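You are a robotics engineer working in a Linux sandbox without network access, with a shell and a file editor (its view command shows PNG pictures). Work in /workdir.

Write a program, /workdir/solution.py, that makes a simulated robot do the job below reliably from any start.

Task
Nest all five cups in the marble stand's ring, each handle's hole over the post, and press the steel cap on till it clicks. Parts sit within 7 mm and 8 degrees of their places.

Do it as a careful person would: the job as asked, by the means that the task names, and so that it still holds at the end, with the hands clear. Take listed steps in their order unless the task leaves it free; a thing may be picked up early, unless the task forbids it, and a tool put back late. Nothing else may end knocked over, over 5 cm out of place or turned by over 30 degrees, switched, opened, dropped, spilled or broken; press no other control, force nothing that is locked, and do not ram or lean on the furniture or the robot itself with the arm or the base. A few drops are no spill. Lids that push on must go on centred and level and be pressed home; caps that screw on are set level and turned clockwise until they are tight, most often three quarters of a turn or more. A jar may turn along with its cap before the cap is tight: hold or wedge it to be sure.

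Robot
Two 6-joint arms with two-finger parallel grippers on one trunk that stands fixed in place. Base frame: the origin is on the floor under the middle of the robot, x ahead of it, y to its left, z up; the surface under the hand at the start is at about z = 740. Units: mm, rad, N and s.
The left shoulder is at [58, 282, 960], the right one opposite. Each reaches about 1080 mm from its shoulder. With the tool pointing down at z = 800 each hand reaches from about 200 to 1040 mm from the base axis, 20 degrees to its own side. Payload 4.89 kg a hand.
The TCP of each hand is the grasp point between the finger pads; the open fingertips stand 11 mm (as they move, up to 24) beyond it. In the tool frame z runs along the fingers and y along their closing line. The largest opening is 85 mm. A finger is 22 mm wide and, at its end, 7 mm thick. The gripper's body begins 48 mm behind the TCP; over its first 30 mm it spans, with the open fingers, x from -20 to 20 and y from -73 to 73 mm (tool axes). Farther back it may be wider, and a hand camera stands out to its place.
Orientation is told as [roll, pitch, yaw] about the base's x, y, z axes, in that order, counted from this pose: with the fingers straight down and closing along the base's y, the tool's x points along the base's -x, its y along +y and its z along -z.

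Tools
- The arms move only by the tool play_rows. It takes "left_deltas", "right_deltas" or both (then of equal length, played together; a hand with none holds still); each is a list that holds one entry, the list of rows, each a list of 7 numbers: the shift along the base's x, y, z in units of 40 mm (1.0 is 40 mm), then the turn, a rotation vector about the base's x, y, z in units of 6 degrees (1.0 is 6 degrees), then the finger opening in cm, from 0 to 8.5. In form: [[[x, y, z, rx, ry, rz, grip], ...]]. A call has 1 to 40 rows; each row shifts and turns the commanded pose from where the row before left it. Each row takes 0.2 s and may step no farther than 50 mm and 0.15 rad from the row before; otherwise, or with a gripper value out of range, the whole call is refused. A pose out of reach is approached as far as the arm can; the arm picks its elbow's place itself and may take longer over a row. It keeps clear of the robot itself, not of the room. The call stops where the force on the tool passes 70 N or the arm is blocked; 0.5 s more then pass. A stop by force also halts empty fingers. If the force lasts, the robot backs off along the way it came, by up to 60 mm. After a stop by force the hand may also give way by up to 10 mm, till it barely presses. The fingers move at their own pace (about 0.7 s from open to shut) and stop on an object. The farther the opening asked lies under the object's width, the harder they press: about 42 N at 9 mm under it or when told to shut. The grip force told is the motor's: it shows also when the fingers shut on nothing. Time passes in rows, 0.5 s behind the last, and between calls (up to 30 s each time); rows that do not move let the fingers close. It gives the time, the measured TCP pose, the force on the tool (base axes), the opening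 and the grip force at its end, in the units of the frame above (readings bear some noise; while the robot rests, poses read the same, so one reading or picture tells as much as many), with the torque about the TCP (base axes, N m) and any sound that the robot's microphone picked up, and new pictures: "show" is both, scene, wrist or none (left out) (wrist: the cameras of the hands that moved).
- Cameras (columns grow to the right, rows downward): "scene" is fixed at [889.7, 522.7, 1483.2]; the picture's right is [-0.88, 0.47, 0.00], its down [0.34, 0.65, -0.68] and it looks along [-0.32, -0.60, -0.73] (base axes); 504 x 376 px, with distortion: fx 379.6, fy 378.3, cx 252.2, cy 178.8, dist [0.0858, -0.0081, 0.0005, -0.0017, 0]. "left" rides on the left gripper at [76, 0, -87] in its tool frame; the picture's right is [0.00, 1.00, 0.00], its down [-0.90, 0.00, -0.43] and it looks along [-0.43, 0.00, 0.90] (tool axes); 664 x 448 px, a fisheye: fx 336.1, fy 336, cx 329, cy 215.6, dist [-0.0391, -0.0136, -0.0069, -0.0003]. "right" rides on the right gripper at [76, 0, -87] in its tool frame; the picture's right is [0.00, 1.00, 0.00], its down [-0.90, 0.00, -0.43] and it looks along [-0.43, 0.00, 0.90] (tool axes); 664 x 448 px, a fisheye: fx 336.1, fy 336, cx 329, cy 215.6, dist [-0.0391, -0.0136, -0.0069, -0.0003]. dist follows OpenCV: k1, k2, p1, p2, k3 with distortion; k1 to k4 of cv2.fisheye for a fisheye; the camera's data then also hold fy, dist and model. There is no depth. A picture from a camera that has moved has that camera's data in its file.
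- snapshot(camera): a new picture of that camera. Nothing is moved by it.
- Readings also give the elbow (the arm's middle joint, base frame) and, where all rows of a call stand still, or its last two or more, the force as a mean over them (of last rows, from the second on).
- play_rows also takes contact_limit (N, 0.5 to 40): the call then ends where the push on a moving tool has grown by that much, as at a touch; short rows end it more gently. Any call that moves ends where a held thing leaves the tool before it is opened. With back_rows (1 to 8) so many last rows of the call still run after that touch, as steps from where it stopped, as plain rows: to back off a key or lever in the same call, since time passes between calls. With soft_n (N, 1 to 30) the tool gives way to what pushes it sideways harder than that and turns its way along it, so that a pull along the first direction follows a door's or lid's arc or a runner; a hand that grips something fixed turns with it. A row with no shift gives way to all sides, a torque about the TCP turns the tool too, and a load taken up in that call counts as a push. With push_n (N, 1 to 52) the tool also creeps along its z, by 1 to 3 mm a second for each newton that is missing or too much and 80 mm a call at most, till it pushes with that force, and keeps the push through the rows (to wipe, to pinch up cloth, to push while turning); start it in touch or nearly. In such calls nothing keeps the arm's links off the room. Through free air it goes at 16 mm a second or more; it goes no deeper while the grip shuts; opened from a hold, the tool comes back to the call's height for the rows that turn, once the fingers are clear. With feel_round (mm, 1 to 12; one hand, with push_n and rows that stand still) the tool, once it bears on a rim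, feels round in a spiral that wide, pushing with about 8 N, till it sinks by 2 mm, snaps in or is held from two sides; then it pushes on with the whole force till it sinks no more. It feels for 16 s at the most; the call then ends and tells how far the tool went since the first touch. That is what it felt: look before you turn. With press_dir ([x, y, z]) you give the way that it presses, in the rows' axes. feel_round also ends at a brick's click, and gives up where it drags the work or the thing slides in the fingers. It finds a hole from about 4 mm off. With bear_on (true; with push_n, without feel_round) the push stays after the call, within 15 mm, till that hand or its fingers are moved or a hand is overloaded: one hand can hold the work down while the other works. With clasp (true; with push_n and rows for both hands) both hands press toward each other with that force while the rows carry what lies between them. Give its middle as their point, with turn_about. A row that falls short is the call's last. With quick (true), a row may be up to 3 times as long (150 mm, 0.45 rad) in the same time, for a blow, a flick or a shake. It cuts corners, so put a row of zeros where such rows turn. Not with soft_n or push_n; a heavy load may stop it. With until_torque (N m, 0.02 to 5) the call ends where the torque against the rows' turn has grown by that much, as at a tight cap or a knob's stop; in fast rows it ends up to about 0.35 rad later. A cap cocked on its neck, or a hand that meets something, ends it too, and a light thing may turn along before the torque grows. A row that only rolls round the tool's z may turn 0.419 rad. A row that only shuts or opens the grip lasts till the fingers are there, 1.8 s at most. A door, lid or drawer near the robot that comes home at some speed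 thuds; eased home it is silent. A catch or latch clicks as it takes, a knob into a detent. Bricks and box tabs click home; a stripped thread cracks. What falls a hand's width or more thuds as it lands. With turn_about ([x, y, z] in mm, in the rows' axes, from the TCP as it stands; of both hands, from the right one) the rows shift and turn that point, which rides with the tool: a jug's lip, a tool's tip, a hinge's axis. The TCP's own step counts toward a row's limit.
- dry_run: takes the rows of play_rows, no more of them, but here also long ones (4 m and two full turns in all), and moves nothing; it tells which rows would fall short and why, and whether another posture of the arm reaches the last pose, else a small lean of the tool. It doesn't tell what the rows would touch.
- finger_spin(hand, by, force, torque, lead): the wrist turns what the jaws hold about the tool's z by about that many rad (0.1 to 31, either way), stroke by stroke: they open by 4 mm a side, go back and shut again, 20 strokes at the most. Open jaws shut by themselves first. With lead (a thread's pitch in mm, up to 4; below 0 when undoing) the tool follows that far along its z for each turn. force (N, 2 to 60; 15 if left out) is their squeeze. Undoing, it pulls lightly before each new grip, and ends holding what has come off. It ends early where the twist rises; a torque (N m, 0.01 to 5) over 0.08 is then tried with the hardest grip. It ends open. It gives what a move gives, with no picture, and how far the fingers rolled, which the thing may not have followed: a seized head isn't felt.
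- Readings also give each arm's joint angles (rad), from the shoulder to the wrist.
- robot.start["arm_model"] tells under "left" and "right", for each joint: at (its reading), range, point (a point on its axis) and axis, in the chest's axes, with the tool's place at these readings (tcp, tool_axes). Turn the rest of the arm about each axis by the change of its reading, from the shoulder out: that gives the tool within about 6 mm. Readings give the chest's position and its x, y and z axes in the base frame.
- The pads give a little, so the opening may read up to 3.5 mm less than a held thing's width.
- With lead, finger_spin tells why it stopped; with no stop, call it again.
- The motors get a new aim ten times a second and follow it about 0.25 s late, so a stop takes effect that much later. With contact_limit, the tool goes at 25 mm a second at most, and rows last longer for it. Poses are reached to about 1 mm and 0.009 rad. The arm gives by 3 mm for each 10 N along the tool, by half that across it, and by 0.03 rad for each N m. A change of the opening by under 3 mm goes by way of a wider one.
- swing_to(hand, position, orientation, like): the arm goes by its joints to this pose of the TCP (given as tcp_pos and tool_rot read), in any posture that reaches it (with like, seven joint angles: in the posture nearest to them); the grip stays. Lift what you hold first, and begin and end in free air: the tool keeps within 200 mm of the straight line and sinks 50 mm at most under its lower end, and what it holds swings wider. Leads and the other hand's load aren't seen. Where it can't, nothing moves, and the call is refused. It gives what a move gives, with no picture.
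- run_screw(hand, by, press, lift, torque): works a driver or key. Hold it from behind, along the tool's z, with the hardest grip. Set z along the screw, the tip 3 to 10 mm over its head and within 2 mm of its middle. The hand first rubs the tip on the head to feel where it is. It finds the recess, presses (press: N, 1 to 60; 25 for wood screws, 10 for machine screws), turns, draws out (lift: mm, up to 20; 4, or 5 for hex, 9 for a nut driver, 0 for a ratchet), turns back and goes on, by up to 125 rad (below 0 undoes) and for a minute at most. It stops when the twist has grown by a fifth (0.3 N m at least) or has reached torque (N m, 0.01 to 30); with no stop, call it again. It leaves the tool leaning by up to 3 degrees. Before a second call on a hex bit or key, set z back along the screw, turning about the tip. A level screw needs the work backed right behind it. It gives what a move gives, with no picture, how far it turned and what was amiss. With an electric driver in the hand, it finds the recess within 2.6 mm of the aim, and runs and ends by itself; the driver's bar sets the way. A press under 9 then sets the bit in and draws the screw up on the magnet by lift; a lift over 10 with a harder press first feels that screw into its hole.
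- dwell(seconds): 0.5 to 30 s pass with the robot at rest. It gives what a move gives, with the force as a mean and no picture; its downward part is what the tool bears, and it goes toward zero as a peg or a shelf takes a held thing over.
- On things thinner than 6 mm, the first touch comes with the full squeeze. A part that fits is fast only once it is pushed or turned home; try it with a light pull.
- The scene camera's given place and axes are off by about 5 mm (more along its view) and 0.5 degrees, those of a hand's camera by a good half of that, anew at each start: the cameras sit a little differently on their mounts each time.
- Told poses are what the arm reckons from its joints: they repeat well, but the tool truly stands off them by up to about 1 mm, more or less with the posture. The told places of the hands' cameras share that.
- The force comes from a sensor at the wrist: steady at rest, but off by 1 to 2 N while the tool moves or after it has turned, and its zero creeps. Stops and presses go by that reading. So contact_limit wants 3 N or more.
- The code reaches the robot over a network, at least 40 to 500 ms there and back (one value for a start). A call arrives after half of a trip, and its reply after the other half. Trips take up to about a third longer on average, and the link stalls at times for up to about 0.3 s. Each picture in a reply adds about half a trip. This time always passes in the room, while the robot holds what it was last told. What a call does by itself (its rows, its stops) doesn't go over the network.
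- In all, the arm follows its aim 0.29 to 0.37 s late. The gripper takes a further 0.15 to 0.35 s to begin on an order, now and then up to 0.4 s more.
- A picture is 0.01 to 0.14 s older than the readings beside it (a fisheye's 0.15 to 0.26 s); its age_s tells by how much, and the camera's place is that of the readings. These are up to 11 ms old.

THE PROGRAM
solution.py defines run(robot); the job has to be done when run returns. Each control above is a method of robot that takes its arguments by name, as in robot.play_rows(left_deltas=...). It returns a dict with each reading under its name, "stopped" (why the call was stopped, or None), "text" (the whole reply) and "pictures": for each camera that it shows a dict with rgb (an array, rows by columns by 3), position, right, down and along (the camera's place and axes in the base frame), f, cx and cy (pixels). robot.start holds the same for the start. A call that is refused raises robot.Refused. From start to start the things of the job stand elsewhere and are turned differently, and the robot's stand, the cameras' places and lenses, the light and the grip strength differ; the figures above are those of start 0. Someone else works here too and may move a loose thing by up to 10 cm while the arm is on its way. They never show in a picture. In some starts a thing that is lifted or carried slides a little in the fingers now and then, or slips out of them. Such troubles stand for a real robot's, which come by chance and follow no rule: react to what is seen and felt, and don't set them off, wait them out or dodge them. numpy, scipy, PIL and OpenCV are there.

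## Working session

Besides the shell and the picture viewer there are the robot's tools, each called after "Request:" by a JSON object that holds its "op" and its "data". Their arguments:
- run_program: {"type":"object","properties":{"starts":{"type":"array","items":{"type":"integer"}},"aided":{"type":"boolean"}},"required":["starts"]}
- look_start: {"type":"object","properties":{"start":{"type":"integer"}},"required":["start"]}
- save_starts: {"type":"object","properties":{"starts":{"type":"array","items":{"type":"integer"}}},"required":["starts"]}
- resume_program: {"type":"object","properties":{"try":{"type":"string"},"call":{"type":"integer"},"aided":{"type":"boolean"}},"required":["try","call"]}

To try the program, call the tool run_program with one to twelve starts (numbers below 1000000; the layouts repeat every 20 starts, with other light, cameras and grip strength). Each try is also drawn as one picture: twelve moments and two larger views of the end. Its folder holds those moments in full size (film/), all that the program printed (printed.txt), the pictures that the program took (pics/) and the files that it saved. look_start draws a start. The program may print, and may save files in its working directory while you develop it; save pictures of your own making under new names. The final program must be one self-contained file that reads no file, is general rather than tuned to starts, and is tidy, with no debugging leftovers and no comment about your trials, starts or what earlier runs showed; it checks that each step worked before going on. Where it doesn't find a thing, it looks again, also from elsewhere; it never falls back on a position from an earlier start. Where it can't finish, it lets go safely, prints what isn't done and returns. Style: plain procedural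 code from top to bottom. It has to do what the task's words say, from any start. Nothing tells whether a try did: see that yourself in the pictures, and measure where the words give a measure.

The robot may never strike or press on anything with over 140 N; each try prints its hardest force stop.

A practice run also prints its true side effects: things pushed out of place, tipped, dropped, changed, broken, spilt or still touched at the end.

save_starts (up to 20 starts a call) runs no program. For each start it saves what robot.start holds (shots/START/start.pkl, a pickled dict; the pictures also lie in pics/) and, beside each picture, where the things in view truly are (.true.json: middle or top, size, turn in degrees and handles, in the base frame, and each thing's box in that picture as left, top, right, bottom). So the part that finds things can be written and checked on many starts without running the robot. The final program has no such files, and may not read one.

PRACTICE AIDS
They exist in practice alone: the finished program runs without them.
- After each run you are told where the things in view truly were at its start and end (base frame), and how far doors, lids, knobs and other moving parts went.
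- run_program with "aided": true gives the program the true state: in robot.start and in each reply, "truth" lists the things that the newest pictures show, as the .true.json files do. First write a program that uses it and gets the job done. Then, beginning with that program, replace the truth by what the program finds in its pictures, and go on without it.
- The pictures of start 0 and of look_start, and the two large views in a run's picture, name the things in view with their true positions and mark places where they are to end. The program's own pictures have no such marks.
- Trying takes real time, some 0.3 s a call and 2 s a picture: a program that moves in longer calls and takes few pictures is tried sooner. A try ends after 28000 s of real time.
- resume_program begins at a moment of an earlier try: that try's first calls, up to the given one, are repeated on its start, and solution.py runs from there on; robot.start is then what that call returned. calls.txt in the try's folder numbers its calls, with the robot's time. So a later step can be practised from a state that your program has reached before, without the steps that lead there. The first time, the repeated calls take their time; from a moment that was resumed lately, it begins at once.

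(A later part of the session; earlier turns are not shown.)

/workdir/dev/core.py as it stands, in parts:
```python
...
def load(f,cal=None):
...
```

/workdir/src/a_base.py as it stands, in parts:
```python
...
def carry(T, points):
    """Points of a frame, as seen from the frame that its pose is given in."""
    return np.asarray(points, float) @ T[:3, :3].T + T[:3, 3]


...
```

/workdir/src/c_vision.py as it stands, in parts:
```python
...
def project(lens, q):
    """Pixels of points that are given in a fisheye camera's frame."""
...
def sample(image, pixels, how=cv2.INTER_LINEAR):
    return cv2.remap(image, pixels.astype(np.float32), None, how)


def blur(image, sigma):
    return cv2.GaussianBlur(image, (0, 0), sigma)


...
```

View /workdir/pics/grip.png

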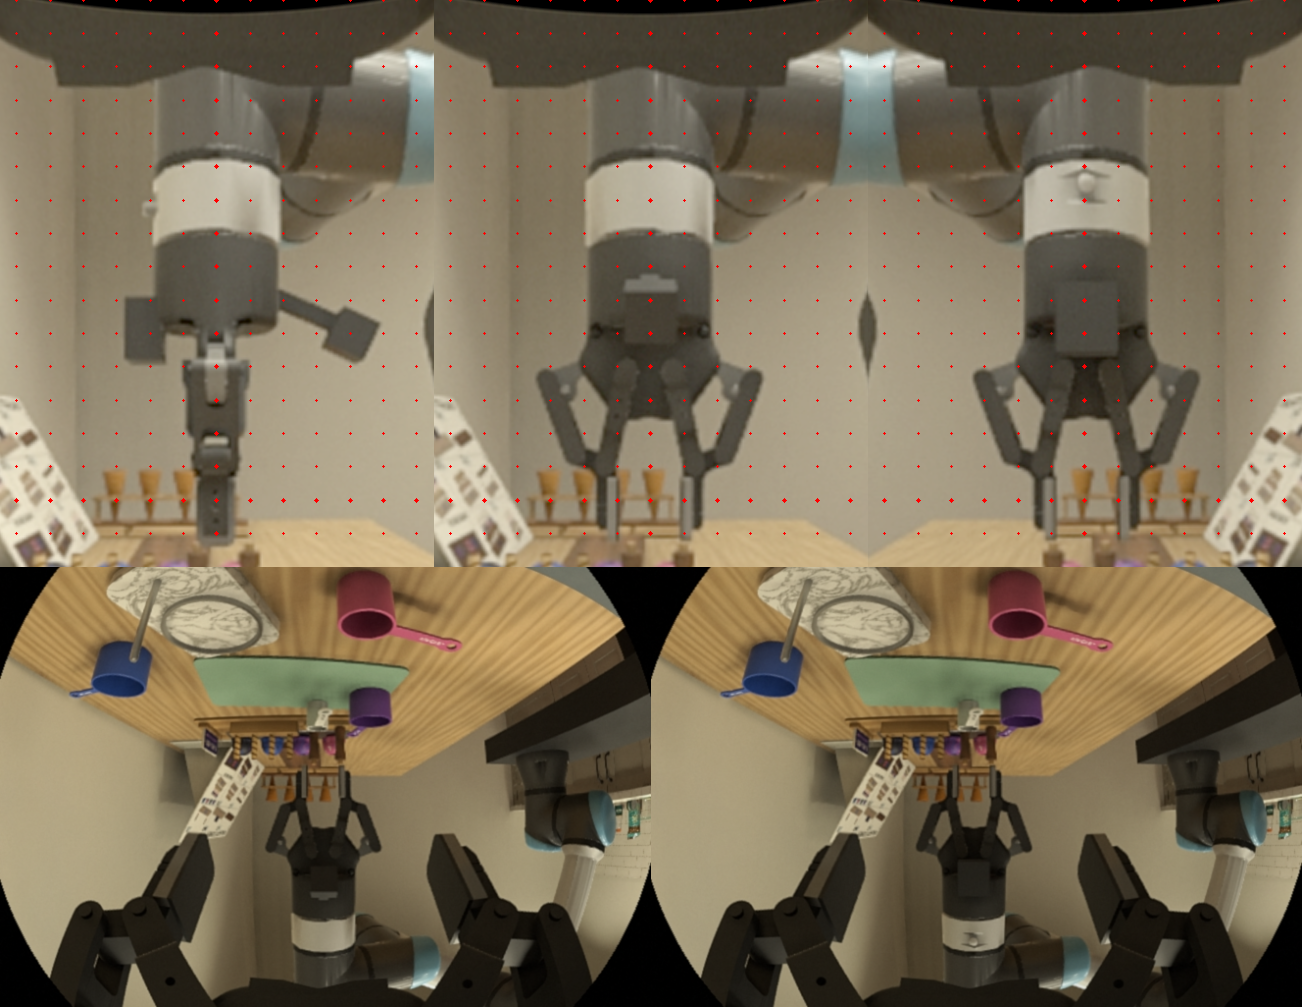

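```bash
cd /workdir; cat > dev/t21.py <<'E'
exec(open('dev/core.py').read())
ims=[]
CELL=4.
for s in (58,42,46,57):
    L,truth,M=load(f'runs/007_start{s}/log.pkl'); vs=[l['view'] for l in L[:6]]
    P=np.dstack(np.meshgrid(np.arange(200,1150,CELL),np.arange(-650,650,CELL),[TABLE+2],indexing='ij'))
    T=[];W=[];E=[]
    for v in vs:
        q=carry(inv(v['eye']),P); u=project(v['lens'],q); d=norm(q,axis=2)
        T.append(sample(blur(v['tones'],1.5),u)); W.append(sample(v['open'],u)*(d<600)*(300/d)**4)
    T=np.array(T);W=np.array(W)
    hp=np.array([t-blur(t*w[...,None],6)/(blur(w,6)[...,None]+1e-6) for t,w in zip(T,W)])
    m=(hp*W[...,None]).sum(0)/(W.sum(0)[...,None]+1e-6)
    var=(((hp-m)**2).sum(3)*W).sum(0)/(W.sum(0)-(W**2).sum(0)/(W.sum(0)+1e-6)+1e-3)
    en=((hp**2).sum(3)*W).sum(0)/(W.sum(0)+1e-6)
    mean=(T*W[...,None]).sum(0)/(W.sum(0)[...,None]+1e-6)
    ims.append(np.hstack([np.clip(mean[...,2]/2+.7,0,1),np.sqrt(blur(var,2))*4,np.sqrt(blur(en,2))*4,(W>0).sum(0)/6])[::-1])
cv2.imwrite('pics/a.png',(np.clip(np.vstack(ims),0,1)*255).astype('uint8'))
E
python dev/t21.py
```

```text
(no output)
```

View /workdir/pics/a.png

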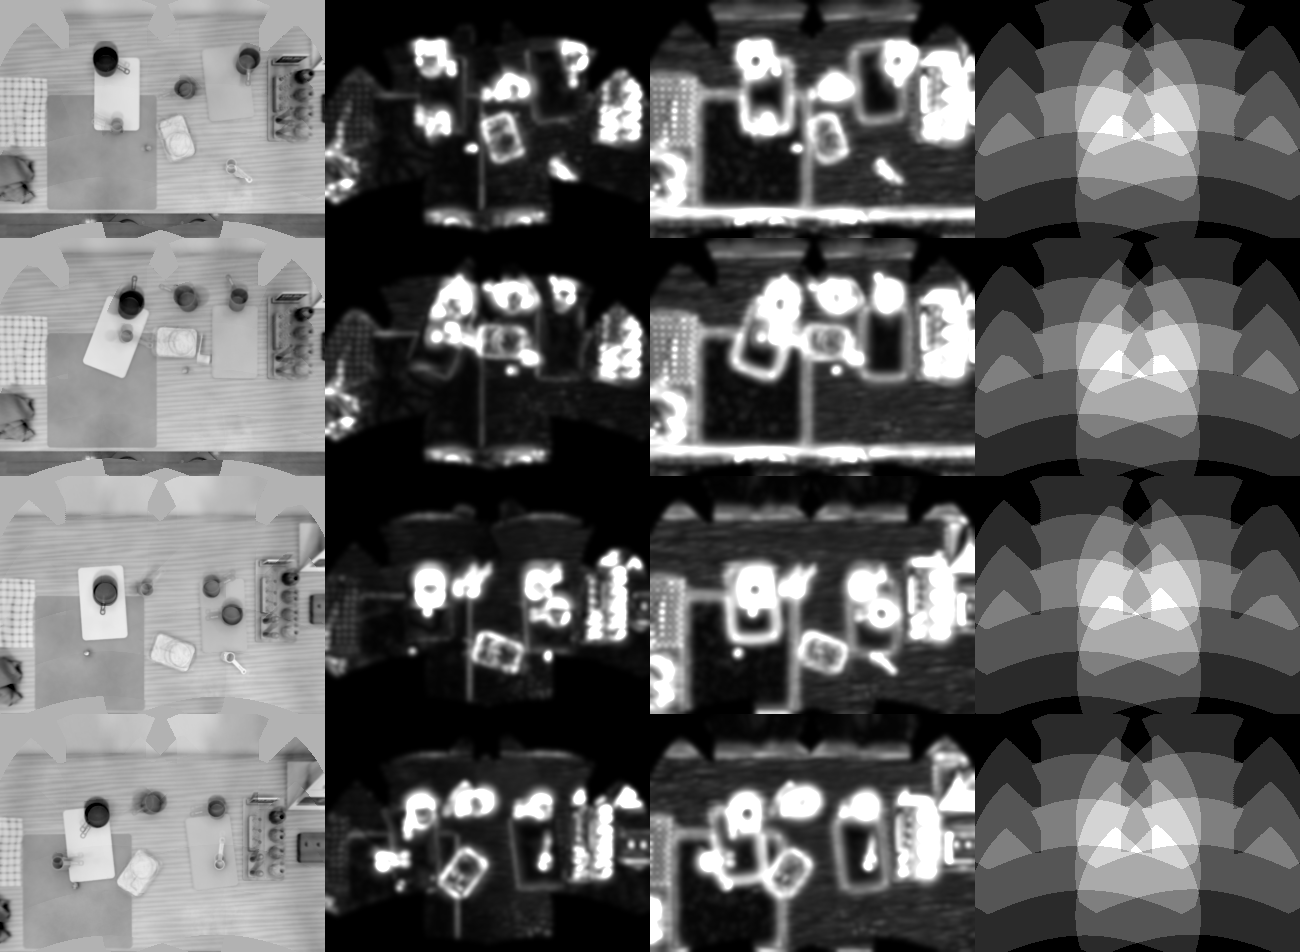

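```bash
cd /workdir; ls -la . src dev runs; cat src/a_base.py src/b_shapes.py
```

```text
.:
total 44
drwxr-xr-x  8 agent agent 4096 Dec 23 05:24 .
drwxr-xr-x 22 root  root  4096 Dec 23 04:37 ..
drwxr-xr-x  2 agent agent 4096 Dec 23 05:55 dev
-rw-r--r--  1 agent agent  866 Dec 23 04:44 lst.py
drwxr-xr-x  2 agent agent 4096 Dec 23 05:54 pics
drwxr-xr-x 24 agent agent 4096 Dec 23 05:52 runs
drwxr-xr-x 42 agent agent 4096 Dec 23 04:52 shots
-rw-r--r--  1 agent agent 3501 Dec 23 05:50 solution.py
drwxr-xr-x  2 agent agent 4096 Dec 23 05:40 src
drwxr-xr-x  3 agent agent 4096 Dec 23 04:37 start0

dev:
total 160
drwxr-xr-x 2 agent agent 4096 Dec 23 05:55 .
drwxr-xr-x 8 agent agent 4096 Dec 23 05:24 ..
-rw-r--r-- 1 agent agent  482 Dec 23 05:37 G.json
-rw-r--r-- 1 agent agent   94 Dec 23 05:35 G_cap.json
-rw-r--r-- 1 agent agent  201 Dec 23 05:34 G_cup.json
-rw-r--r-- 1 agent agent  187 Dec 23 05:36 G_stand.json
-rw-r--r-- 1 agent agent 1550 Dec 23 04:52 base.py
-rw-r--r-- 1 agent agent 1223 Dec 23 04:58 cam.py
-rw-r--r-- 1 agent agent 4202 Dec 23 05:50 collect_old.py
-rw-r--r-- 1 agent agent 2047 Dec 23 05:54 core.py
-rw-r--r-- 1 agent agent 2594 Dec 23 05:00 kin.py
-rw-r--r-- 1 agent agent  296 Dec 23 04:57 mont.py
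-rw-r--r-- 1 agent agent 2160 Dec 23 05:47 o0.txt
-rw-r--r-- 1 agent agent  707 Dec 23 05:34 o_cup.txt
-rw-r--r-- 1 agent agent  672 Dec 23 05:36 o_stand.txt
-rw-r--r-- 1 agent agent  512 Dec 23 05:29 seg.npy
-rw-r--r-- 1 agent agent  512 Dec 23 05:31 seg2.npy
-rw-r--r-- 1 agent agent  512 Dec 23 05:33 seg3.npy
-rw-r--r-- 1 agent agent 1389 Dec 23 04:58 t1.py
-rw-r--r-- 1 agent agent  410 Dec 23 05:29 t10.py
-rw-r--r-- 1 agent agent 2351 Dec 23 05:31 t11.py
-rw-r--r-- 1 agent agent  465 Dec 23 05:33 t12.py
-rw-r--r-- 1 agent agent  894 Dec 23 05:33 t13.py
-rw-r--r-- 1 agent agent 1730 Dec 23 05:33 t14.py
-rw-r--r-- 1 agent agent  847 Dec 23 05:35 t15.py
-rw-r--r-- 1 agent agent 2062 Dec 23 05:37 t16.py
-rw-r--r-- 1 agent agent  933 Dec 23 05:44 t17.py
-rw-r--r-- 1 agent agent  960 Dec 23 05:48 t18.py
-rw-r--r-- 1 agent agent  278 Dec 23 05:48 t19.py
-rw-r--r-- 1 agent agent  548 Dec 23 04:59 t2.py
-rw-r--r-- 1 agent agent  851 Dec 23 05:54 t20.py
-rw-r--r-- 1 agent agent 1036 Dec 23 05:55 t21.py
-rw-r--r-- 1 agent agent  593 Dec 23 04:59 t3.py
-rw-r--r-- 1 agent agent  177 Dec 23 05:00 t4.py
-rw-r--r-- 1 agent agent  968 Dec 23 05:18 t5.py
-rw-r--r-- 1 agent agent 1860 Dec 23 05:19 t6.py
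-rw-r--r-- 1 agent agent  395 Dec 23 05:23 t7.py
-rw-r--r-- 1 agent agent 4011 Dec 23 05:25 t8.py
-rw-r--r-- 1 agent agent 2204 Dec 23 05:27 t9.py

runs:
total 96
drwxr-xr-x 24 agent agent 4096 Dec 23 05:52 .
drwxr-xr-x  8 agent agent 4096 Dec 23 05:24 ..
drwxr-xr-x  3 agent agent 4096 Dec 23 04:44 002_start22
drwxr-xr-x  4 agent agent 4096 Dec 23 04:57 004_start4
drwxr-xr-x  4 agent agent 4096 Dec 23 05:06 005_start4
drwxr-xr-x  4 agent agent 4096 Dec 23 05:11 006_start104
drwxr-xr-x  4 agent agent 4096 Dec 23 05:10 006_start24
drwxr-xr-x  4 agent agent 4096 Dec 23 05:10 006_start4
drwxr-xr-x  4 agent agent 4096 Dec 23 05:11 006_start44
drwxr-xr-x  4 agent agent 4096 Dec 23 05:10 006_start64
drwxr-xr-x  4 agent agent 4096 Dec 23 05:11 006_start84
drwxr-xr-x  4 agent agent 4096 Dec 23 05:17 007_start40
drwxr-xr-x  4 agent agent 4096 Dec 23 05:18 007_start42
drwxr-xr-x  4 agent agent 4096 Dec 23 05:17 007_start43
drwxr-xr-x  4 agent agent 4096 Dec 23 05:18 007_start46
drwxr-xr-x  4 agent agent 4096 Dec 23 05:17 007_start47
drwxr-xr-x  4 agent agent 4096 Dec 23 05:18 007_start48
drwxr-xr-x  4 agent agent 4096 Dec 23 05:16 007_start51
drwxr-xr-x  4 agent agent 4096 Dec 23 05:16 007_start52
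drwxr-xr-x  4 agent agent 4096 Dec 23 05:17 007_start53
drwxr-xr-x  4 agent agent 4096 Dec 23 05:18 007_start56
drwxr-xr-x  4 agent agent 4096 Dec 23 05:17 007_start57
drwxr-xr-x  4 agent agent 4096 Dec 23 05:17 007_start58
drwxr-xr-x  4 agent agent 4096 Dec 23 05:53 008_start4

src:
total 40
drwxr-xr-x 2 agent agent 4096 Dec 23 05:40 .
drwxr-xr-x 8 agent agent 4096 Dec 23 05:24 ..
-rw-r--r-- 1 agent agent 1673 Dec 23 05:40 a_base.py
-rw-r--r-- 1 agent agent 6735 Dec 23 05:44 b_shapes.py
-rw-r--r-- 1 agent agent 9757 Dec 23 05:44 c_vision.py
-rw-r--r-- 1 agent agent 5132 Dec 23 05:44 d_find.py
"""Nest five measuring cups on the marble stand and press the steel cap onto its post."""
import cv2
import numpy as np
from scipy.spatial.transform import Rotation

# Lengths are in mm and angles in rad. A pose is a 4x4 matrix.
TABLE = 740.0
X, Y, Z = np.eye(3)
SIDE = {"left": 1, "right": -1}

# A cup's frame is in the middle of its rim, with x along the handle and z out of the cup.
CUPS = {"black": 45.5, "blue": 40.0, "purple": 33.0, "pink": 24.5, "white": 18.0}  # outer radii, largest first
CUP_HEIGHT, WALL, FLOOR, HANDLE_WIDE, HOLE_X = 46.0, 3.0, 4.0, 14.0, 85.8
# The stand's frame is in the middle of its ring, on top of the slab, with x toward the post.
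SLAB_THICK, POST_HEIGHT = 18.0, 77.0
# The cap's frame is in the middle of its top, with z out of the top.
CAP_HEIGHT, HEAD_R, NECK_R, CAP_SEAT = 24.0, 11.6, 8.5, 90.0


# ---------------------------------------------------------------- geometry

def pose(place=(0, 0, 0), turn=(0, 0, 0)):
    """The pose at a place, turned by a rotation vector."""
    T = np.eye(4)
    T[:3, :3] = Rotation.from_rotvec(turn).as_matrix()
    T[:3, 3] = place
    return T


def rotvec(T):
    return Rotation.from_matrix(T[:3, :3]).as_rotvec()


def carry(T, points):
    """Points of a frame, as seen from the frame that its pose is given in."""
    return np.asarray(points, float) @ T[:3, :3].T + T[:3, 3]


def unit(v):
    return v / (np.linalg.norm(v, axis=-1, keepdims=True) + 1e-9)


def wrap(angle):
    return (angle + np.pi) % (2 * np.pi) - np.pi


def heading(T):
    return np.arctan2(T[1, 0], T[0, 0])


def tilt(T):
    return np.arccos(np.clip(T[2, 2], -1, 1))


inv, norm = np.linalg.inv, np.linalg.norm


# ---------------------------------------------------------------- shapes
# A shape holds edges (point, tangent, the normals of the two faces that meet there), which of them
# show as creases and not only against the background, cylinders, and the walls and discs that hide things.

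def circle(radius, spacing, x=0.0):
    n = max(12, int(2 * np.pi * radius / spacing))
    a = (np.arange(n) + 0.5) * 2 * np.pi / n
    return np.stack([x + radius * np.cos(a), radius * np.sin(a)], 1)


def border(xy, z, face_a, face_b):
    """Edges along an anticlockwise outline. A face is given by its normal as (outward, upward)."""
    along = unit(np.gradient(np.c_[xy, 0 * xy[:, 0]], axis=0))
    out = np.cross(along, Z)
    return np.stack([np.c_[xy, z + 0 * xy[:, 0]], along] + [o * out + u * Z for o, u in (face_a, face_b)], 1)


def resample(xy, spacing):
    run = np.r_[0, np.cumsum(norm(np.diff(xy, axis=0), axis=1))]
    at = np.arange(spacing / 2, run[-1], spacing)
    return np.stack([np.interp(at, run, xy[:, 0]), np.interp(at, run, xy[:, 1])], 1)


def make_shape(creases, outlines, skin=(), middle=(0, 0, 0), cylinders=(), walls=(), discs=(), split=None):
    edges = np.concatenate(creases + outlines).astype(np.float32)
    return dict(edges=edges, crease=np.arange(len(edges)) < sum(map(len, creases)), skin=np.array(skin, np.float32),
                middle=np.array(middle, float), cylinders=cylinders, walls=walls, discs=discs, split=split)


def cup_shape(r):
    spacing = 2 + r / 15
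    rim = circle(r - 0.3, spacing)
    rim = rim[(rim[:, 0] < 0) | (abs(rim[:, 1]) > HANDLE_WIDE / 2 + 1)]
    a = np.linspace(-1.9, 0, 12)
    half = np.vstack([[[r + 1, -6.9], [70, -6.9]], np.c_[85.6 + 10.3 * np.cos(a), 10.3 * np.sin(a)]])
    handle, hole = resample(np.vstack([half, half[-2::-1] * [1, -1]]), 2.5), circle(4.9, 2, 85.6)
    creases = [border(rim, 0, UP, OUT), border(circle(r - WALL, spacing), 0, UP, IN),
               border(circle(r - 3.3, 2 * spacing), FLOOR + 0.2 - CUP_HEIGHT, UP, UP)]
    outlines = [border(circle(r - 0.6, spacing), 1.3 - CUP_HEIGHT, DOWN, OUT),
                border(handle, -0.2, UP, OUT), border(handle, -2.2, DOWN, OUT),
                border(hole, -0.2, UP, IN), border(hole, -2.2, DOWN, IN)]
    skin = [(*p, z) for z in (-6, -40) for p in circle(r - 6, 99)[::2]] + [(x, 0, -1) for x in (r + 2, 77, 93)]
    return make_shape(creases, outlines, skin, (0, 0, -CUP_HEIGHT / 2), [(0, r - 0.4, 3 - CUP_HEIGHT, -3)],
                      [(r - WALL / 2, -CUP_HEIGHT, 0)], [(r - WALL / 2, FLOOR / 2 - CUP_HEIGHT)], r + 2)


def stand_shape():
    a = np.linspace(0, np.pi / 2, 8)
    corners = [np.c_[28 + 64.8 * sx + 20 * np.cos(a + k * np.pi / 2), 35.85 * sy + 20 * np.sin(a + k * np.pi / 2)]
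               for k, (sx, sy) in enumerate(((1, 1), (-1, 1), (-1, -1), (1, -1)))]
    slab = resample(np.vstack(corners + [corners[0][:1]]), 5)
    creases = [border(slab, -0.7, UP, OUT), border(circle(52.1, 5), 3.9, UP, OUT), border(circle(48.5, 5), 3.9, UP, IN)]
    outlines = [border(slab, 2 - SLAB_THICK, DOWN, OUT), border(circle(3, 1.5, HOLE_X), POST_HEIGHT - 0.8, UP, OUT)]
    skin = [(x, y, 0) for x in (-35, 0, 35, 65, 95) for y in (-30, 0, 30)]
    return make_shape(creases, outlines, skin, (28, 0, 0), [(HOLE_X, 3.45, z, z + 21) for z in (3, 27, 51)])


def cap_shape():
    bevel, head = (0.7, 0.7), circle(HEAD_R, 2)
    outlines = [border(circle(9.3, 2), 0, UP, bevel), border(head, -2.6, bevel, OUT), border(head, -9.5, DOWN, OUT),
                border(circle(NECK_R, 2), -CAP_HEIGHT, DOWN, OUT)]
    skin = [(0, 0, -2)] + [(*p, -2) for p in circle(5, 99)[::3]]
    return make_shape([], outlines, skin, (0, 0, -8), [(0, HEAD_R, -9.5, -2.6), (0, NECK_R, 1 - CAP_HEIGHT, -11)],
                      [(HEAD_R - 0.6, -9, -3), (NECK_R - 1, 1 - CAP_HEIGHT, -3)], [(HEAD_R - 0.6, -5)])


def gripper_shape():
    """Straight edges of the open gripper that its camera sees against the room, in the tool's frame."""
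    lines = np.array([[(-11, 42.65, 7), (-11, 42.6, -22)], [(5, 42.6, 11.45), (-7, 42.6, 11.4)],
                      [(11, 48.3, 7.95), (11, 43, 7.85)], [(16.75, 30.95, -46.85), (16.75, 23.2, -55.95)],
                      [(17.3, 38.85, -55.75), (17.3, 32.3, -63.4)], [(12.05, 73.25, -43), (12.05, 70.75, -62.45)],
                      [(10.45, 14.25, -48.27), (10.45, 8.25, -48.27)], [(10.45, 6.1, -48.75), (10.45, 1.15, -50.1)]])
    return make_shape([np.stack([np.linspace(a, b, 10), *(np.tile(v, (10, 1)) for v in (unit(b - a), -Z, -Z))], 1)
                       for a, b in np.vstack([lines, lines * [1, -1, 1]])], [])


UP, DOWN, OUT, IN = (0, 1), (0, -1), (1, 0), (-1, 0)
SHAPES = {"stand": stand_shape(), "cap": cap_shape(), **{name: cup_shape(r) for name, r in CUPS.items()}}


def hidden(shape, points, eye):
    """Which points the shape's walls and discs hide from the eye; all is in the shape's frame."""
    (x, y, z), (dx, dy, dz) = np.moveaxis(points, -1, 0), np.moveaxis(eye - points, -1, 0)
    hide = np.zeros(x.shape, bool)
    a, b = dx * dx + dy * dy + 1e-6, x * dx + y * dy
    for r, low, high in shape["walls"]:
        square = b * b - a * (x * x + y * y - r * r)
        root = np.sqrt(abs(square))
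        for t in ((-b - root) / a, (-b + root) / a):
            hide |= (square > 0) & (t > 0) & (abs(z + t * dz - (low + high) / 2) < (high - low) / 2)
    for r, level in shape["discs"]:
        t = (level - z) / (dz + 1e-6)
        hide |= (t > 0) & ((x + t * dx) ** 2 + (y + t * dy) ** 2 < r * r)
    return hide


def contour(shape, eyes, stride=1):
    """Points and tangents of the shape's edges, and which of them show, for each eye in the shape's frame."""
    edges, eyes = shape["edges"][::stride], eyes.astype(np.float32)
    facing = sum((eyes @ edges[:, k].T > (edges[:, 0] * edges[:, k]).sum(1)).astype(int) for k in (2, 3))
    shows = [(facing == 1) | (facing == 2) & shape["crease"][::stride]]
    points, tangents = ([np.broadcast_to(edges[:, k], (len(eyes), len(edges), 3))] for k in (0, 1))
    for x, r, low, high in shape["cylinders"]:
        far = np.hypot(eyes[:, 0] - x, eyes[:, 1])[:, None]
        z = np.repeat(np.linspace(low, high, max(2, int((high - low) / 3 / stride))), 2)
        a = np.arctan2(eyes[:, 1], eyes[:, 0] - x)[:, None] + np.arccos(np.minimum(1, r / far)) * (-1) ** np.arange(len(z))
        points.append(np.stack([x + r * np.cos(a), r * np.sin(a), z + 0 * a], -1))
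        tangents.append(np.broadcast_to(Z, points[-1].shape))
        shows.append((far > r + 10) | np.zeros(a.shape, bool))
    points, tangents = (np.concatenate(v, 1, dtype=np.float32) for v in (points, tangents))
    return points, tangents, np.concatenate(shows, 1) & ~hidden(shape, points, eyes[:, None])
```

```bash
cd /workdir; cat src/c_vision.py src/d_find.py
```

```text
# ---------------------------------------------------------------- pictures

SIGHT = 520.0  # a camera is trusted up to this distance
HUES = {"blue": 2.05, "purple": 1.03, "pink": 0.36}


def camera_pose(picture):
    T = np.eye(4)
    T[:3, :3] = Rotation.from_matrix(np.c_[picture["right"], picture["down"], picture["along"]]).as_matrix()
    T[:3, 3] = picture["position"]
    return T


def project(lens, q):
    """Pixels of points that are given in a fisheye camera's frame."""
    r = np.hypot(q[..., 0], q[..., 1]) + 1e-6
    t = np.minimum(np.arctan2(r, q[..., 2]), 1.3)
    k, t2 = [float(v) for v in lens["dist"]], t * t
    d = t * (1 + t2 * (k[0] + t2 * (k[1] + t2 * (k[2] + t2 * k[3])))) / r
    return np.stack([q[..., 0] * d * lens["f"] + lens["cx"], q[..., 1] * d * lens["fy"] + lens["cy"]], -1)


def sample(image, pixels, how=cv2.INTER_LINEAR):
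    return cv2.remap(image, pixels.astype(np.float32), None, how)


def blur(image, sigma):
    return cv2.GaussianBlur(image, (0, 0), sigma)


def gripper_mask(lens, mount, opening):
    """Where in its picture a hand's camera sees the room, and not the gripper or the lens's rim."""
    v, u = np.indices(lens["rgb"].shape[:2])
    mask = (np.hypot(u - lens["cx"], v - lens["cy"]) < 340).astype(np.uint8)
    if opening is not None:
        y = opening / 2
        z = np.sqrt(57.15 ** 2 - (y - 5) ** 2) - 32
        parts = [[(11, y, z), (11, y + 7, z), (7, y + 13, z - 13), (11, y, z - 38), (11, y + 14, z - 38)],
                 [(20, y + 2, z - 37), (20, y + 26, z - 42), (20, y + 33, z - 55), (20, 75, -80), (20, 6, -80)],
                 [(11, 0, -47), (11, 15, -47), (30, 25, -66), (38, 25, -80), (38, 0, -80)]]
        for part in parts:
            for side in (1, -1):
                corners = np.vstack([np.array(part) * [x, side, 1] for x in (1, -1)])
                hull = cv2.convexHull(project(lens, carry(inv(mount), corners)).round().astype(np.int32))
                cv2.fillConvexPoly(mask, hull, 0)
    return cv2.erode(mask, np.ones((5, 5)), borderValue=0).astype(np.float32)


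def tones(rgb):
    """Redness, blueness and brightness, on a logarithmic scale."""
    r, g, b = np.moveaxis(np.log(rgb + np.float32(10)), -1, 0)
    return np.stack([r - g, b - g, (r + g + b) / 3], -1)


def grey_of(pictures):
    """The tones that grey has in a camera, judged from the wooden table top."""
    t = np.vstack([tones(p["rgb"][:250:3, 60:-60:3]).reshape(-1, 3) for p in pictures])
    warm = t[:, 0] - t[:, 1]
    wood = t[(warm > np.percentile(warm, 60)) & (t[:, 2] > np.percentile(t[:, 2], 30))]
    return (np.median(wood, 0) + [-0.16, 0.31, 0]).astype(np.float32)


def ramp(x, zero, one):
    return np.clip((x - zero) / (one - zero), 0, 1)


def colour_map(view, name):
    """How well each pixel has the colour of the named part, from 0 to 1."""
    red, blue, bright = np.moveaxis(view["tones"], -1, 0)
    strength = np.hypot(red, blue)
    if name in HUES:
        return ramp(strength, 0.1, 0.22) * ramp(abs(wrap(np.arctan2(blue, red) - HUES[name])), 0.5, 0.3)
    if name == "black":
        return ramp(strength, 0.4, 0.25) * ramp(bright, -0.3, -0.7)
    return ramp(strength, 0.26, 0.14) * (ramp(bright, -0.5, -0.2) if name == "stand" else ramp(bright, -1.3, -0.8))


def make_view(picture, eye, mount, opening, grey=0):
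    """A picture with its camera's pose, and the maps that shapes are matched against."""
    rgb = blur(picture["rgb"].astype(np.float32), 0.6)
    gx, gy = cv2.Scharr(rgb, -1, 1, 0) / 32, cv2.Scharr(rgb, -1, 0, 1) / 32
    faint = (1.5 + 0.03 * blur(rgb.mean(2), 3)) ** 2
    xx, xy, yy = ((a * b).sum(2) for a, b in ((gx, gx), (gx, gy), (gy, gy)))
    grain = np.dstack([xx - yy, 2 * xy]) / (xx + yy + 2 * faint)[..., None]
    return dict(lens=picture, eye=eye, tones=tones(rgb) - grey, gx=gx, gy=gy, faint=faint, grain=grain,
                open=gripper_mask(picture, mount, opening))


def edge_marks(view, pixels, normals, reach):
    """Offsets and strengths (0 to 1) of the picture's edges along the normals through the pixels."""
    steps = np.arange(-reach, reach + 0.1, 0.5)
    at = pixels[:, None] + steps[:, None] * normals[:, None]
    gx, gy = (sample(view[g], at, cv2.INTER_CUBIC) for g in ("gx", "gy"))
    nx, ny = normals[:, None, :1], normals[:, None, 1:]
    across, along = ((gx * nx + gy * ny) ** 2).sum(2), ((gx * ny - gy * nx) ** 2).sum(2)
    before, here, after = across[:, :-2], across[:, 1:-1], across[:, 2:]
    peak = (here > before) & (here >= after)
    offsets = steps[1:-1] + peak * 0.25 * (before - after) / np.minimum(before - 2 * here + after, -1e-6)
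    return offsets, peak * (across / (across + 6 * along + sample(view["faint"], at) + 0.1))[:, 1:-1]


def groups(shape, points):
    """Body and handle count as two groups of edges, and a match has to meet both."""
    handle = points[..., 0] > (shape["split"] or -np.inf)
    return np.stack([handle, ~handle if shape["split"] else handle])


def edge_rows(shape, T, view, others, pivot, reach):
    """For the edges that the view shows: how their pixels move with the pose, and the marks near them."""
    to_camera = inv(view["eye"]) @ T
    points, tangents, shows = (v[0] for v in contour(shape, inv(to_camera)[None, :3, 3]))
    pixel = lambda p: project(view["lens"], carry(to_camera, p))
    for other, at in others:
        shows &= ~hidden(other, carry(inv(at) @ T, points), carry(inv(at), view["eye"][:3, 3]))
    shows &= sample(view["open"], pixel(points)[None])[0] > 0.99
    if shows.sum() < 8:
        return None
    points, tangents = points[shows], tangents[shows]
    pixels = pixel(points)
    normals = unit(pixel(points + 0.1 * tangents) - pixels)[:, ::-1] * [1, -1]
    push = np.stack([((pixel(points + 0.1 * axis) - pixels) * normals).sum(1) * 10 for axis in (X, Y, Z)], 1)
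    return (np.c_[push, np.cross(points - pivot, push)], *edge_marks(view, pixels, normals, reach), points, pixels, normals)


def fit(shape, guess, views, slack, blurs=(4, 2.5, 1.5, 1, 0.7), others=(), pivot=(0, 0, 0), start=None):
    """The pose near the guess that lays the shape's edges on the pictures' edges, and the share that it meets.

    slack tells how far the guess may be off along and about the shape's axes, turning about the pivot."""
    slack, about = np.array(slack, float), pose(pivot)
    T, score = guess if start is None else start, 0.0
    for sigma in blurs:
        rows = [r for r in (edge_rows(shape, T, v, others, pivot, 2 + np.ceil(2.5 * sigma)) for v in views) if r]
        if not rows:
            return T, 0.0
        J, offsets, strengths, points = (np.concatenate([r[k] for r in rows]) for k in range(4))
        off = inv(guess @ about) @ T @ about
        J, step = J * slack, np.zeros(6)
        for _ in range(4):
            weights = strengths * np.exp(-0.5 * ((offsets - (J @ step)[:, None]) / sigma) ** 2)
            total = weights.sum(1)
            trusted = J.T * (total / (total + 0.2) / (1 + sigma) ** 2)
            aim = (weights * offsets).sum(1) / (total + 1e-9)
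            step = np.linalg.solve(trusted @ J + np.eye(6), trusted @ aim - np.r_[off[:3, 3], rotvec(off)] / slack)
        T = T @ about @ pose(*(step * slack).reshape(2, 3)) @ inv(about)
        member = groups(shape, points)
        score = np.sqrt(np.prod(member @ weights.max(1) / (member.sum(1) + 3)))
    return T, score


def rate(shape, poses, views, tolerance, colour=None, stride=3):
    """A quick measure, for many poses at once, of how well the shape matches the views within tolerance (mm)."""
    (met, count), (painted, spots) = np.zeros((2, 2, len(poses))), np.zeros((2, len(poses)))
    for view in views:
        M = (inv(view["eye"]) @ poses).astype(np.float32)
        middles = M[:, :3, :3] @ shape["middle"] + M[:, :3, 3]
        far = norm(middles, axis=1)
        near = np.flatnonzero((far < SIGHT) & (middles[:, 2] > 0.5 * far))
        if not len(near):
            continue
        sigma = tolerance * view["lens"]["f"] / np.median(far[near])
        maps = np.dstack([blur(view["grain"], sigma) * np.hypot(1, 0.9 * sigma), view["open"]])
        paint = colour and colour_map(view, colour)
        for part in np.array_split(near, len(near) // 500 + 1):
            turn, place, weight = M[part, :3, :3].transpose(0, 2, 1), M[part, None, :3, 3], (300 / far[part]) ** 2
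            points, tangents, shows = contour(shape, -(place @ M[part, :3, :3])[:, 0], stride)
            q = points @ turn + place
            pixels = project(view["lens"], q)
            tx, ty = np.moveaxis(project(view["lens"], q + tangents @ turn) - pixels, -1, 0)
            a, b, clear = np.moveaxis(sample(maps, pixels), -1, 0)
            agree = (a * (ty * ty - tx * tx) - 2 * b * tx * ty) / (tx * tx + ty * ty + 1e-9)
            member = groups(shape, points) & shows
            met[:, part] += weight * (member * (np.minimum(agree, 1) * clear)).sum(2)
            count[:, part] += weight * (member * (0.2 + 0.8 * clear)).sum(2)
            if colour:
                pixels = project(view["lens"], shape["skin"] @ turn + place)
                clear = sample(view["open"], pixels)
                painted[part] += weight * (sample(paint, pixels) * clear).sum(1)
                spots[part] += weight * clear.sum(1)
    return np.sqrt(np.maximum(met / (count + 1), 0.01).prod(0)) * (painted / (spots + 0.1) if colour else 1)


def shifts(*spans):
    """All combinations of shifts along x, y, z and turns about x, y, z, as poses."""
    grid = np.stack(np.meshgrid(*spans, *[[0]] * (6 - len(spans)), indexing="ij"), -1).reshape(-1, 6)
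    poses = np.tile(np.eye(4), (len(grid), 1, 1))
    poses[:, :3, 3], poses[:, :3, :3] = grid[:, :3], Rotation.from_rotvec(grid[:, 3:]).as_matrix()
    return poses


# ---------------------------------------------------------------- finding things

def resting(name, T, level=TABLE + 2):
    """The pose moved up or down till the part's lowest point is at that level."""
    return pose((level - carry(T, SHAPES[name]["edges"][:, 0])[:, 2].min()) * Z) @ T


def lies(name):
    """The ways that a part can lie on the table, with its middle over the origin."""
    turns = [pose()]
    if name == "cap":
        turns += [pose(turn=1.35 * Y), pose(turn=np.pi * Y)]
    elif name in CUPS:
        droop = pose(turn=np.arcsin((CUPS[name] - 10) / HOLE_X) * Y)
        turns += [pose(turn=np.arctan2(43, 96 - CUPS[name]) * Y), droop @ pose(turn=np.pi / 2 * X),
                  droop @ pose(turn=-np.pi / 2 * X), pose(turn=np.pi * X)]
    return [resting(name, T @ pose(-SHAPES[name]["middle"])) for T in turns]


def middle(name, T):
    return carry(T, SHAPES[name]["middle"])


def apart(name, A, B):
    """How far (mm) a part's points lie from each other in two poses; the cap is the same all round."""
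    points = np.array([(0, 0, 0), (0, 0, -CAP_HEIGHT)] if name == "cap" else [(0, 0, 0), (0, 0, -40), (HOLE_X, 0, 0)])
    return norm(points @ (A - B)[..., :3, :3].swapaxes(-1, -2) + (A - B)[..., None, :3, 3], axis=-1).max(-1)


def best_few(name, poses, scores, count, gap):
    """The best poses that lie farther than gap from each other."""
    poses, kept = poses[np.argsort(-scores)[:100 * count]], []
    while len(poses) and len(kept) < count:
        kept.append(poses[0])
        poses = poses[apart(name, poses, poses[0]) > gap]
    return np.array(kept)


def jiggle(name, poses, count, size):
    """Poses scattered round each of the poses by about size (mm)."""
    steps = np.random.default_rng(0).normal(size=(count, 6)) * size * (np.arange(count) > 0)[:, None]
    steps *= {"stand": (1, 1, 0, 0, 0, 0.015), "cap": (1, 1, 0.5, 0.04, 0.04, 0.05)}.get(name, (1, 1, 0.5, 0.02, 0.02, 0.02))
    moved = np.repeat(poses[:, None], count, 1)
    moved[..., :3, :3] = Rotation.from_rotvec(steps[:, 3:]).as_matrix() @ moved[..., :3, :3]
    moved[..., :3, 3] += steps[:, :3] + (poses[:, None] - moved)[..., :3, :3] @ SHAPES[name]["middle"]
    return moved


def likely_places(name, views, box, spacing, level):
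    """Places in the box (x from, x to, y from, y to) where the views show the part's colour, with edges close by."""
    places = np.dstack(np.meshgrid(np.arange(*box[:2], spacing), np.arange(*box[2:], spacing), [level]))
    total = count = 0
    for view in views:
        q = carry(inv(view["eye"]), places)
        paint = colour_map(view, name)
        if name in ("white", "cap", "stand"):
            paint = paint * ramp(blur(norm(view["grain"], axis=2), 6), 0.08, 0.2)
        pixels = project(view["lens"], q)
        weight = sample(view["open"], pixels) * (norm(q, axis=2) < SIGHT)
        total, count = total + weight * sample(blur(paint, 2), pixels), count + weight
    share = (total / (count + 0.01)).ravel()
    return places.reshape(-1, 3)[share > 0.4] * [1, 1, 0]


def judge(name, guess, views, others=()):
    """Fit the part from a guess; gives its score (0 to 1) and pose."""
    shape = SHAPES[name]
    slack = (8, 8, 2, 0.01, 0.01, 0.1) if name == "stand" else (5, 5, 5, 0.15, 0.15, 0.15)
    T, score = fit(shape, guess, views, slack, others=others, pivot=shape["middle"])
    painted = spots = 0
    for view in views:
        q = carry(inv(view["eye"]) @ T, shape["skin"])
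        pixels = project(view["lens"], q)[None]
        clear = sample(view["open"], pixels) * (norm(q, axis=1) < SIGHT)
        for other, at in others:
            clear = clear * ~hidden(other, carry(inv(at) @ T, shape["skin"]), carry(inv(at), view["eye"][:3, 3]))
        painted, spots = painted + (clear * sample(colour_map(view, name), pixels)).sum(), spots + clear.sum()
    return score * ramp(painted / (spots + 1), 0.1, 0.7), T


def search(name, views, box, others=()):
    """Scores and poses of the best matches of a part in the box, the best first."""
    shape = SHAPES[name]
    size = 2.0 if name == "cap" else 4.0
    turns = [pose(turn=a * Z) @ T for T in lies(name)
             for a in np.linspace(0, 2 * np.pi, 36 if name != "cap" else 1 if abs(T[2, 2]) > 0.9 else 12, endpoint=False)]
    places = likely_places(name, views, box, 2.2 * size, TABLE + 20)
    if not len(places):
        return []
    poses = np.tile(turns, (len(places), 1, 1))
    poses[:, :3, 3] += np.repeat(places, len(turns), 0)
    poses = best_few(name, poses, rate(shape, poses, views, size, name, 2 if name == "cap" else 6), 60, 3 * size)
    for scale, count in ((0.7, 30), (0.4, 16), (0.25, 8)):
        tried = jiggle(name, poses, 80, scale * size * 1.2)
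        scores = rate(shape, tried.reshape(-1, 4, 4), views, max(0.8, scale * size), name, 2).reshape(len(poses), -1)
        poses = best_few(name, tried[np.arange(len(poses)), scores.argmax(1)], scores.max(1), count, 3 * size)
    near = lambda T: [v for v in views if norm(v["eye"][:3, 3] - T[:3, 3]) < SIGHT]
    return sorted((judge(name, T, near(T), others) for T in poses), key=lambda found: -found[0])
```

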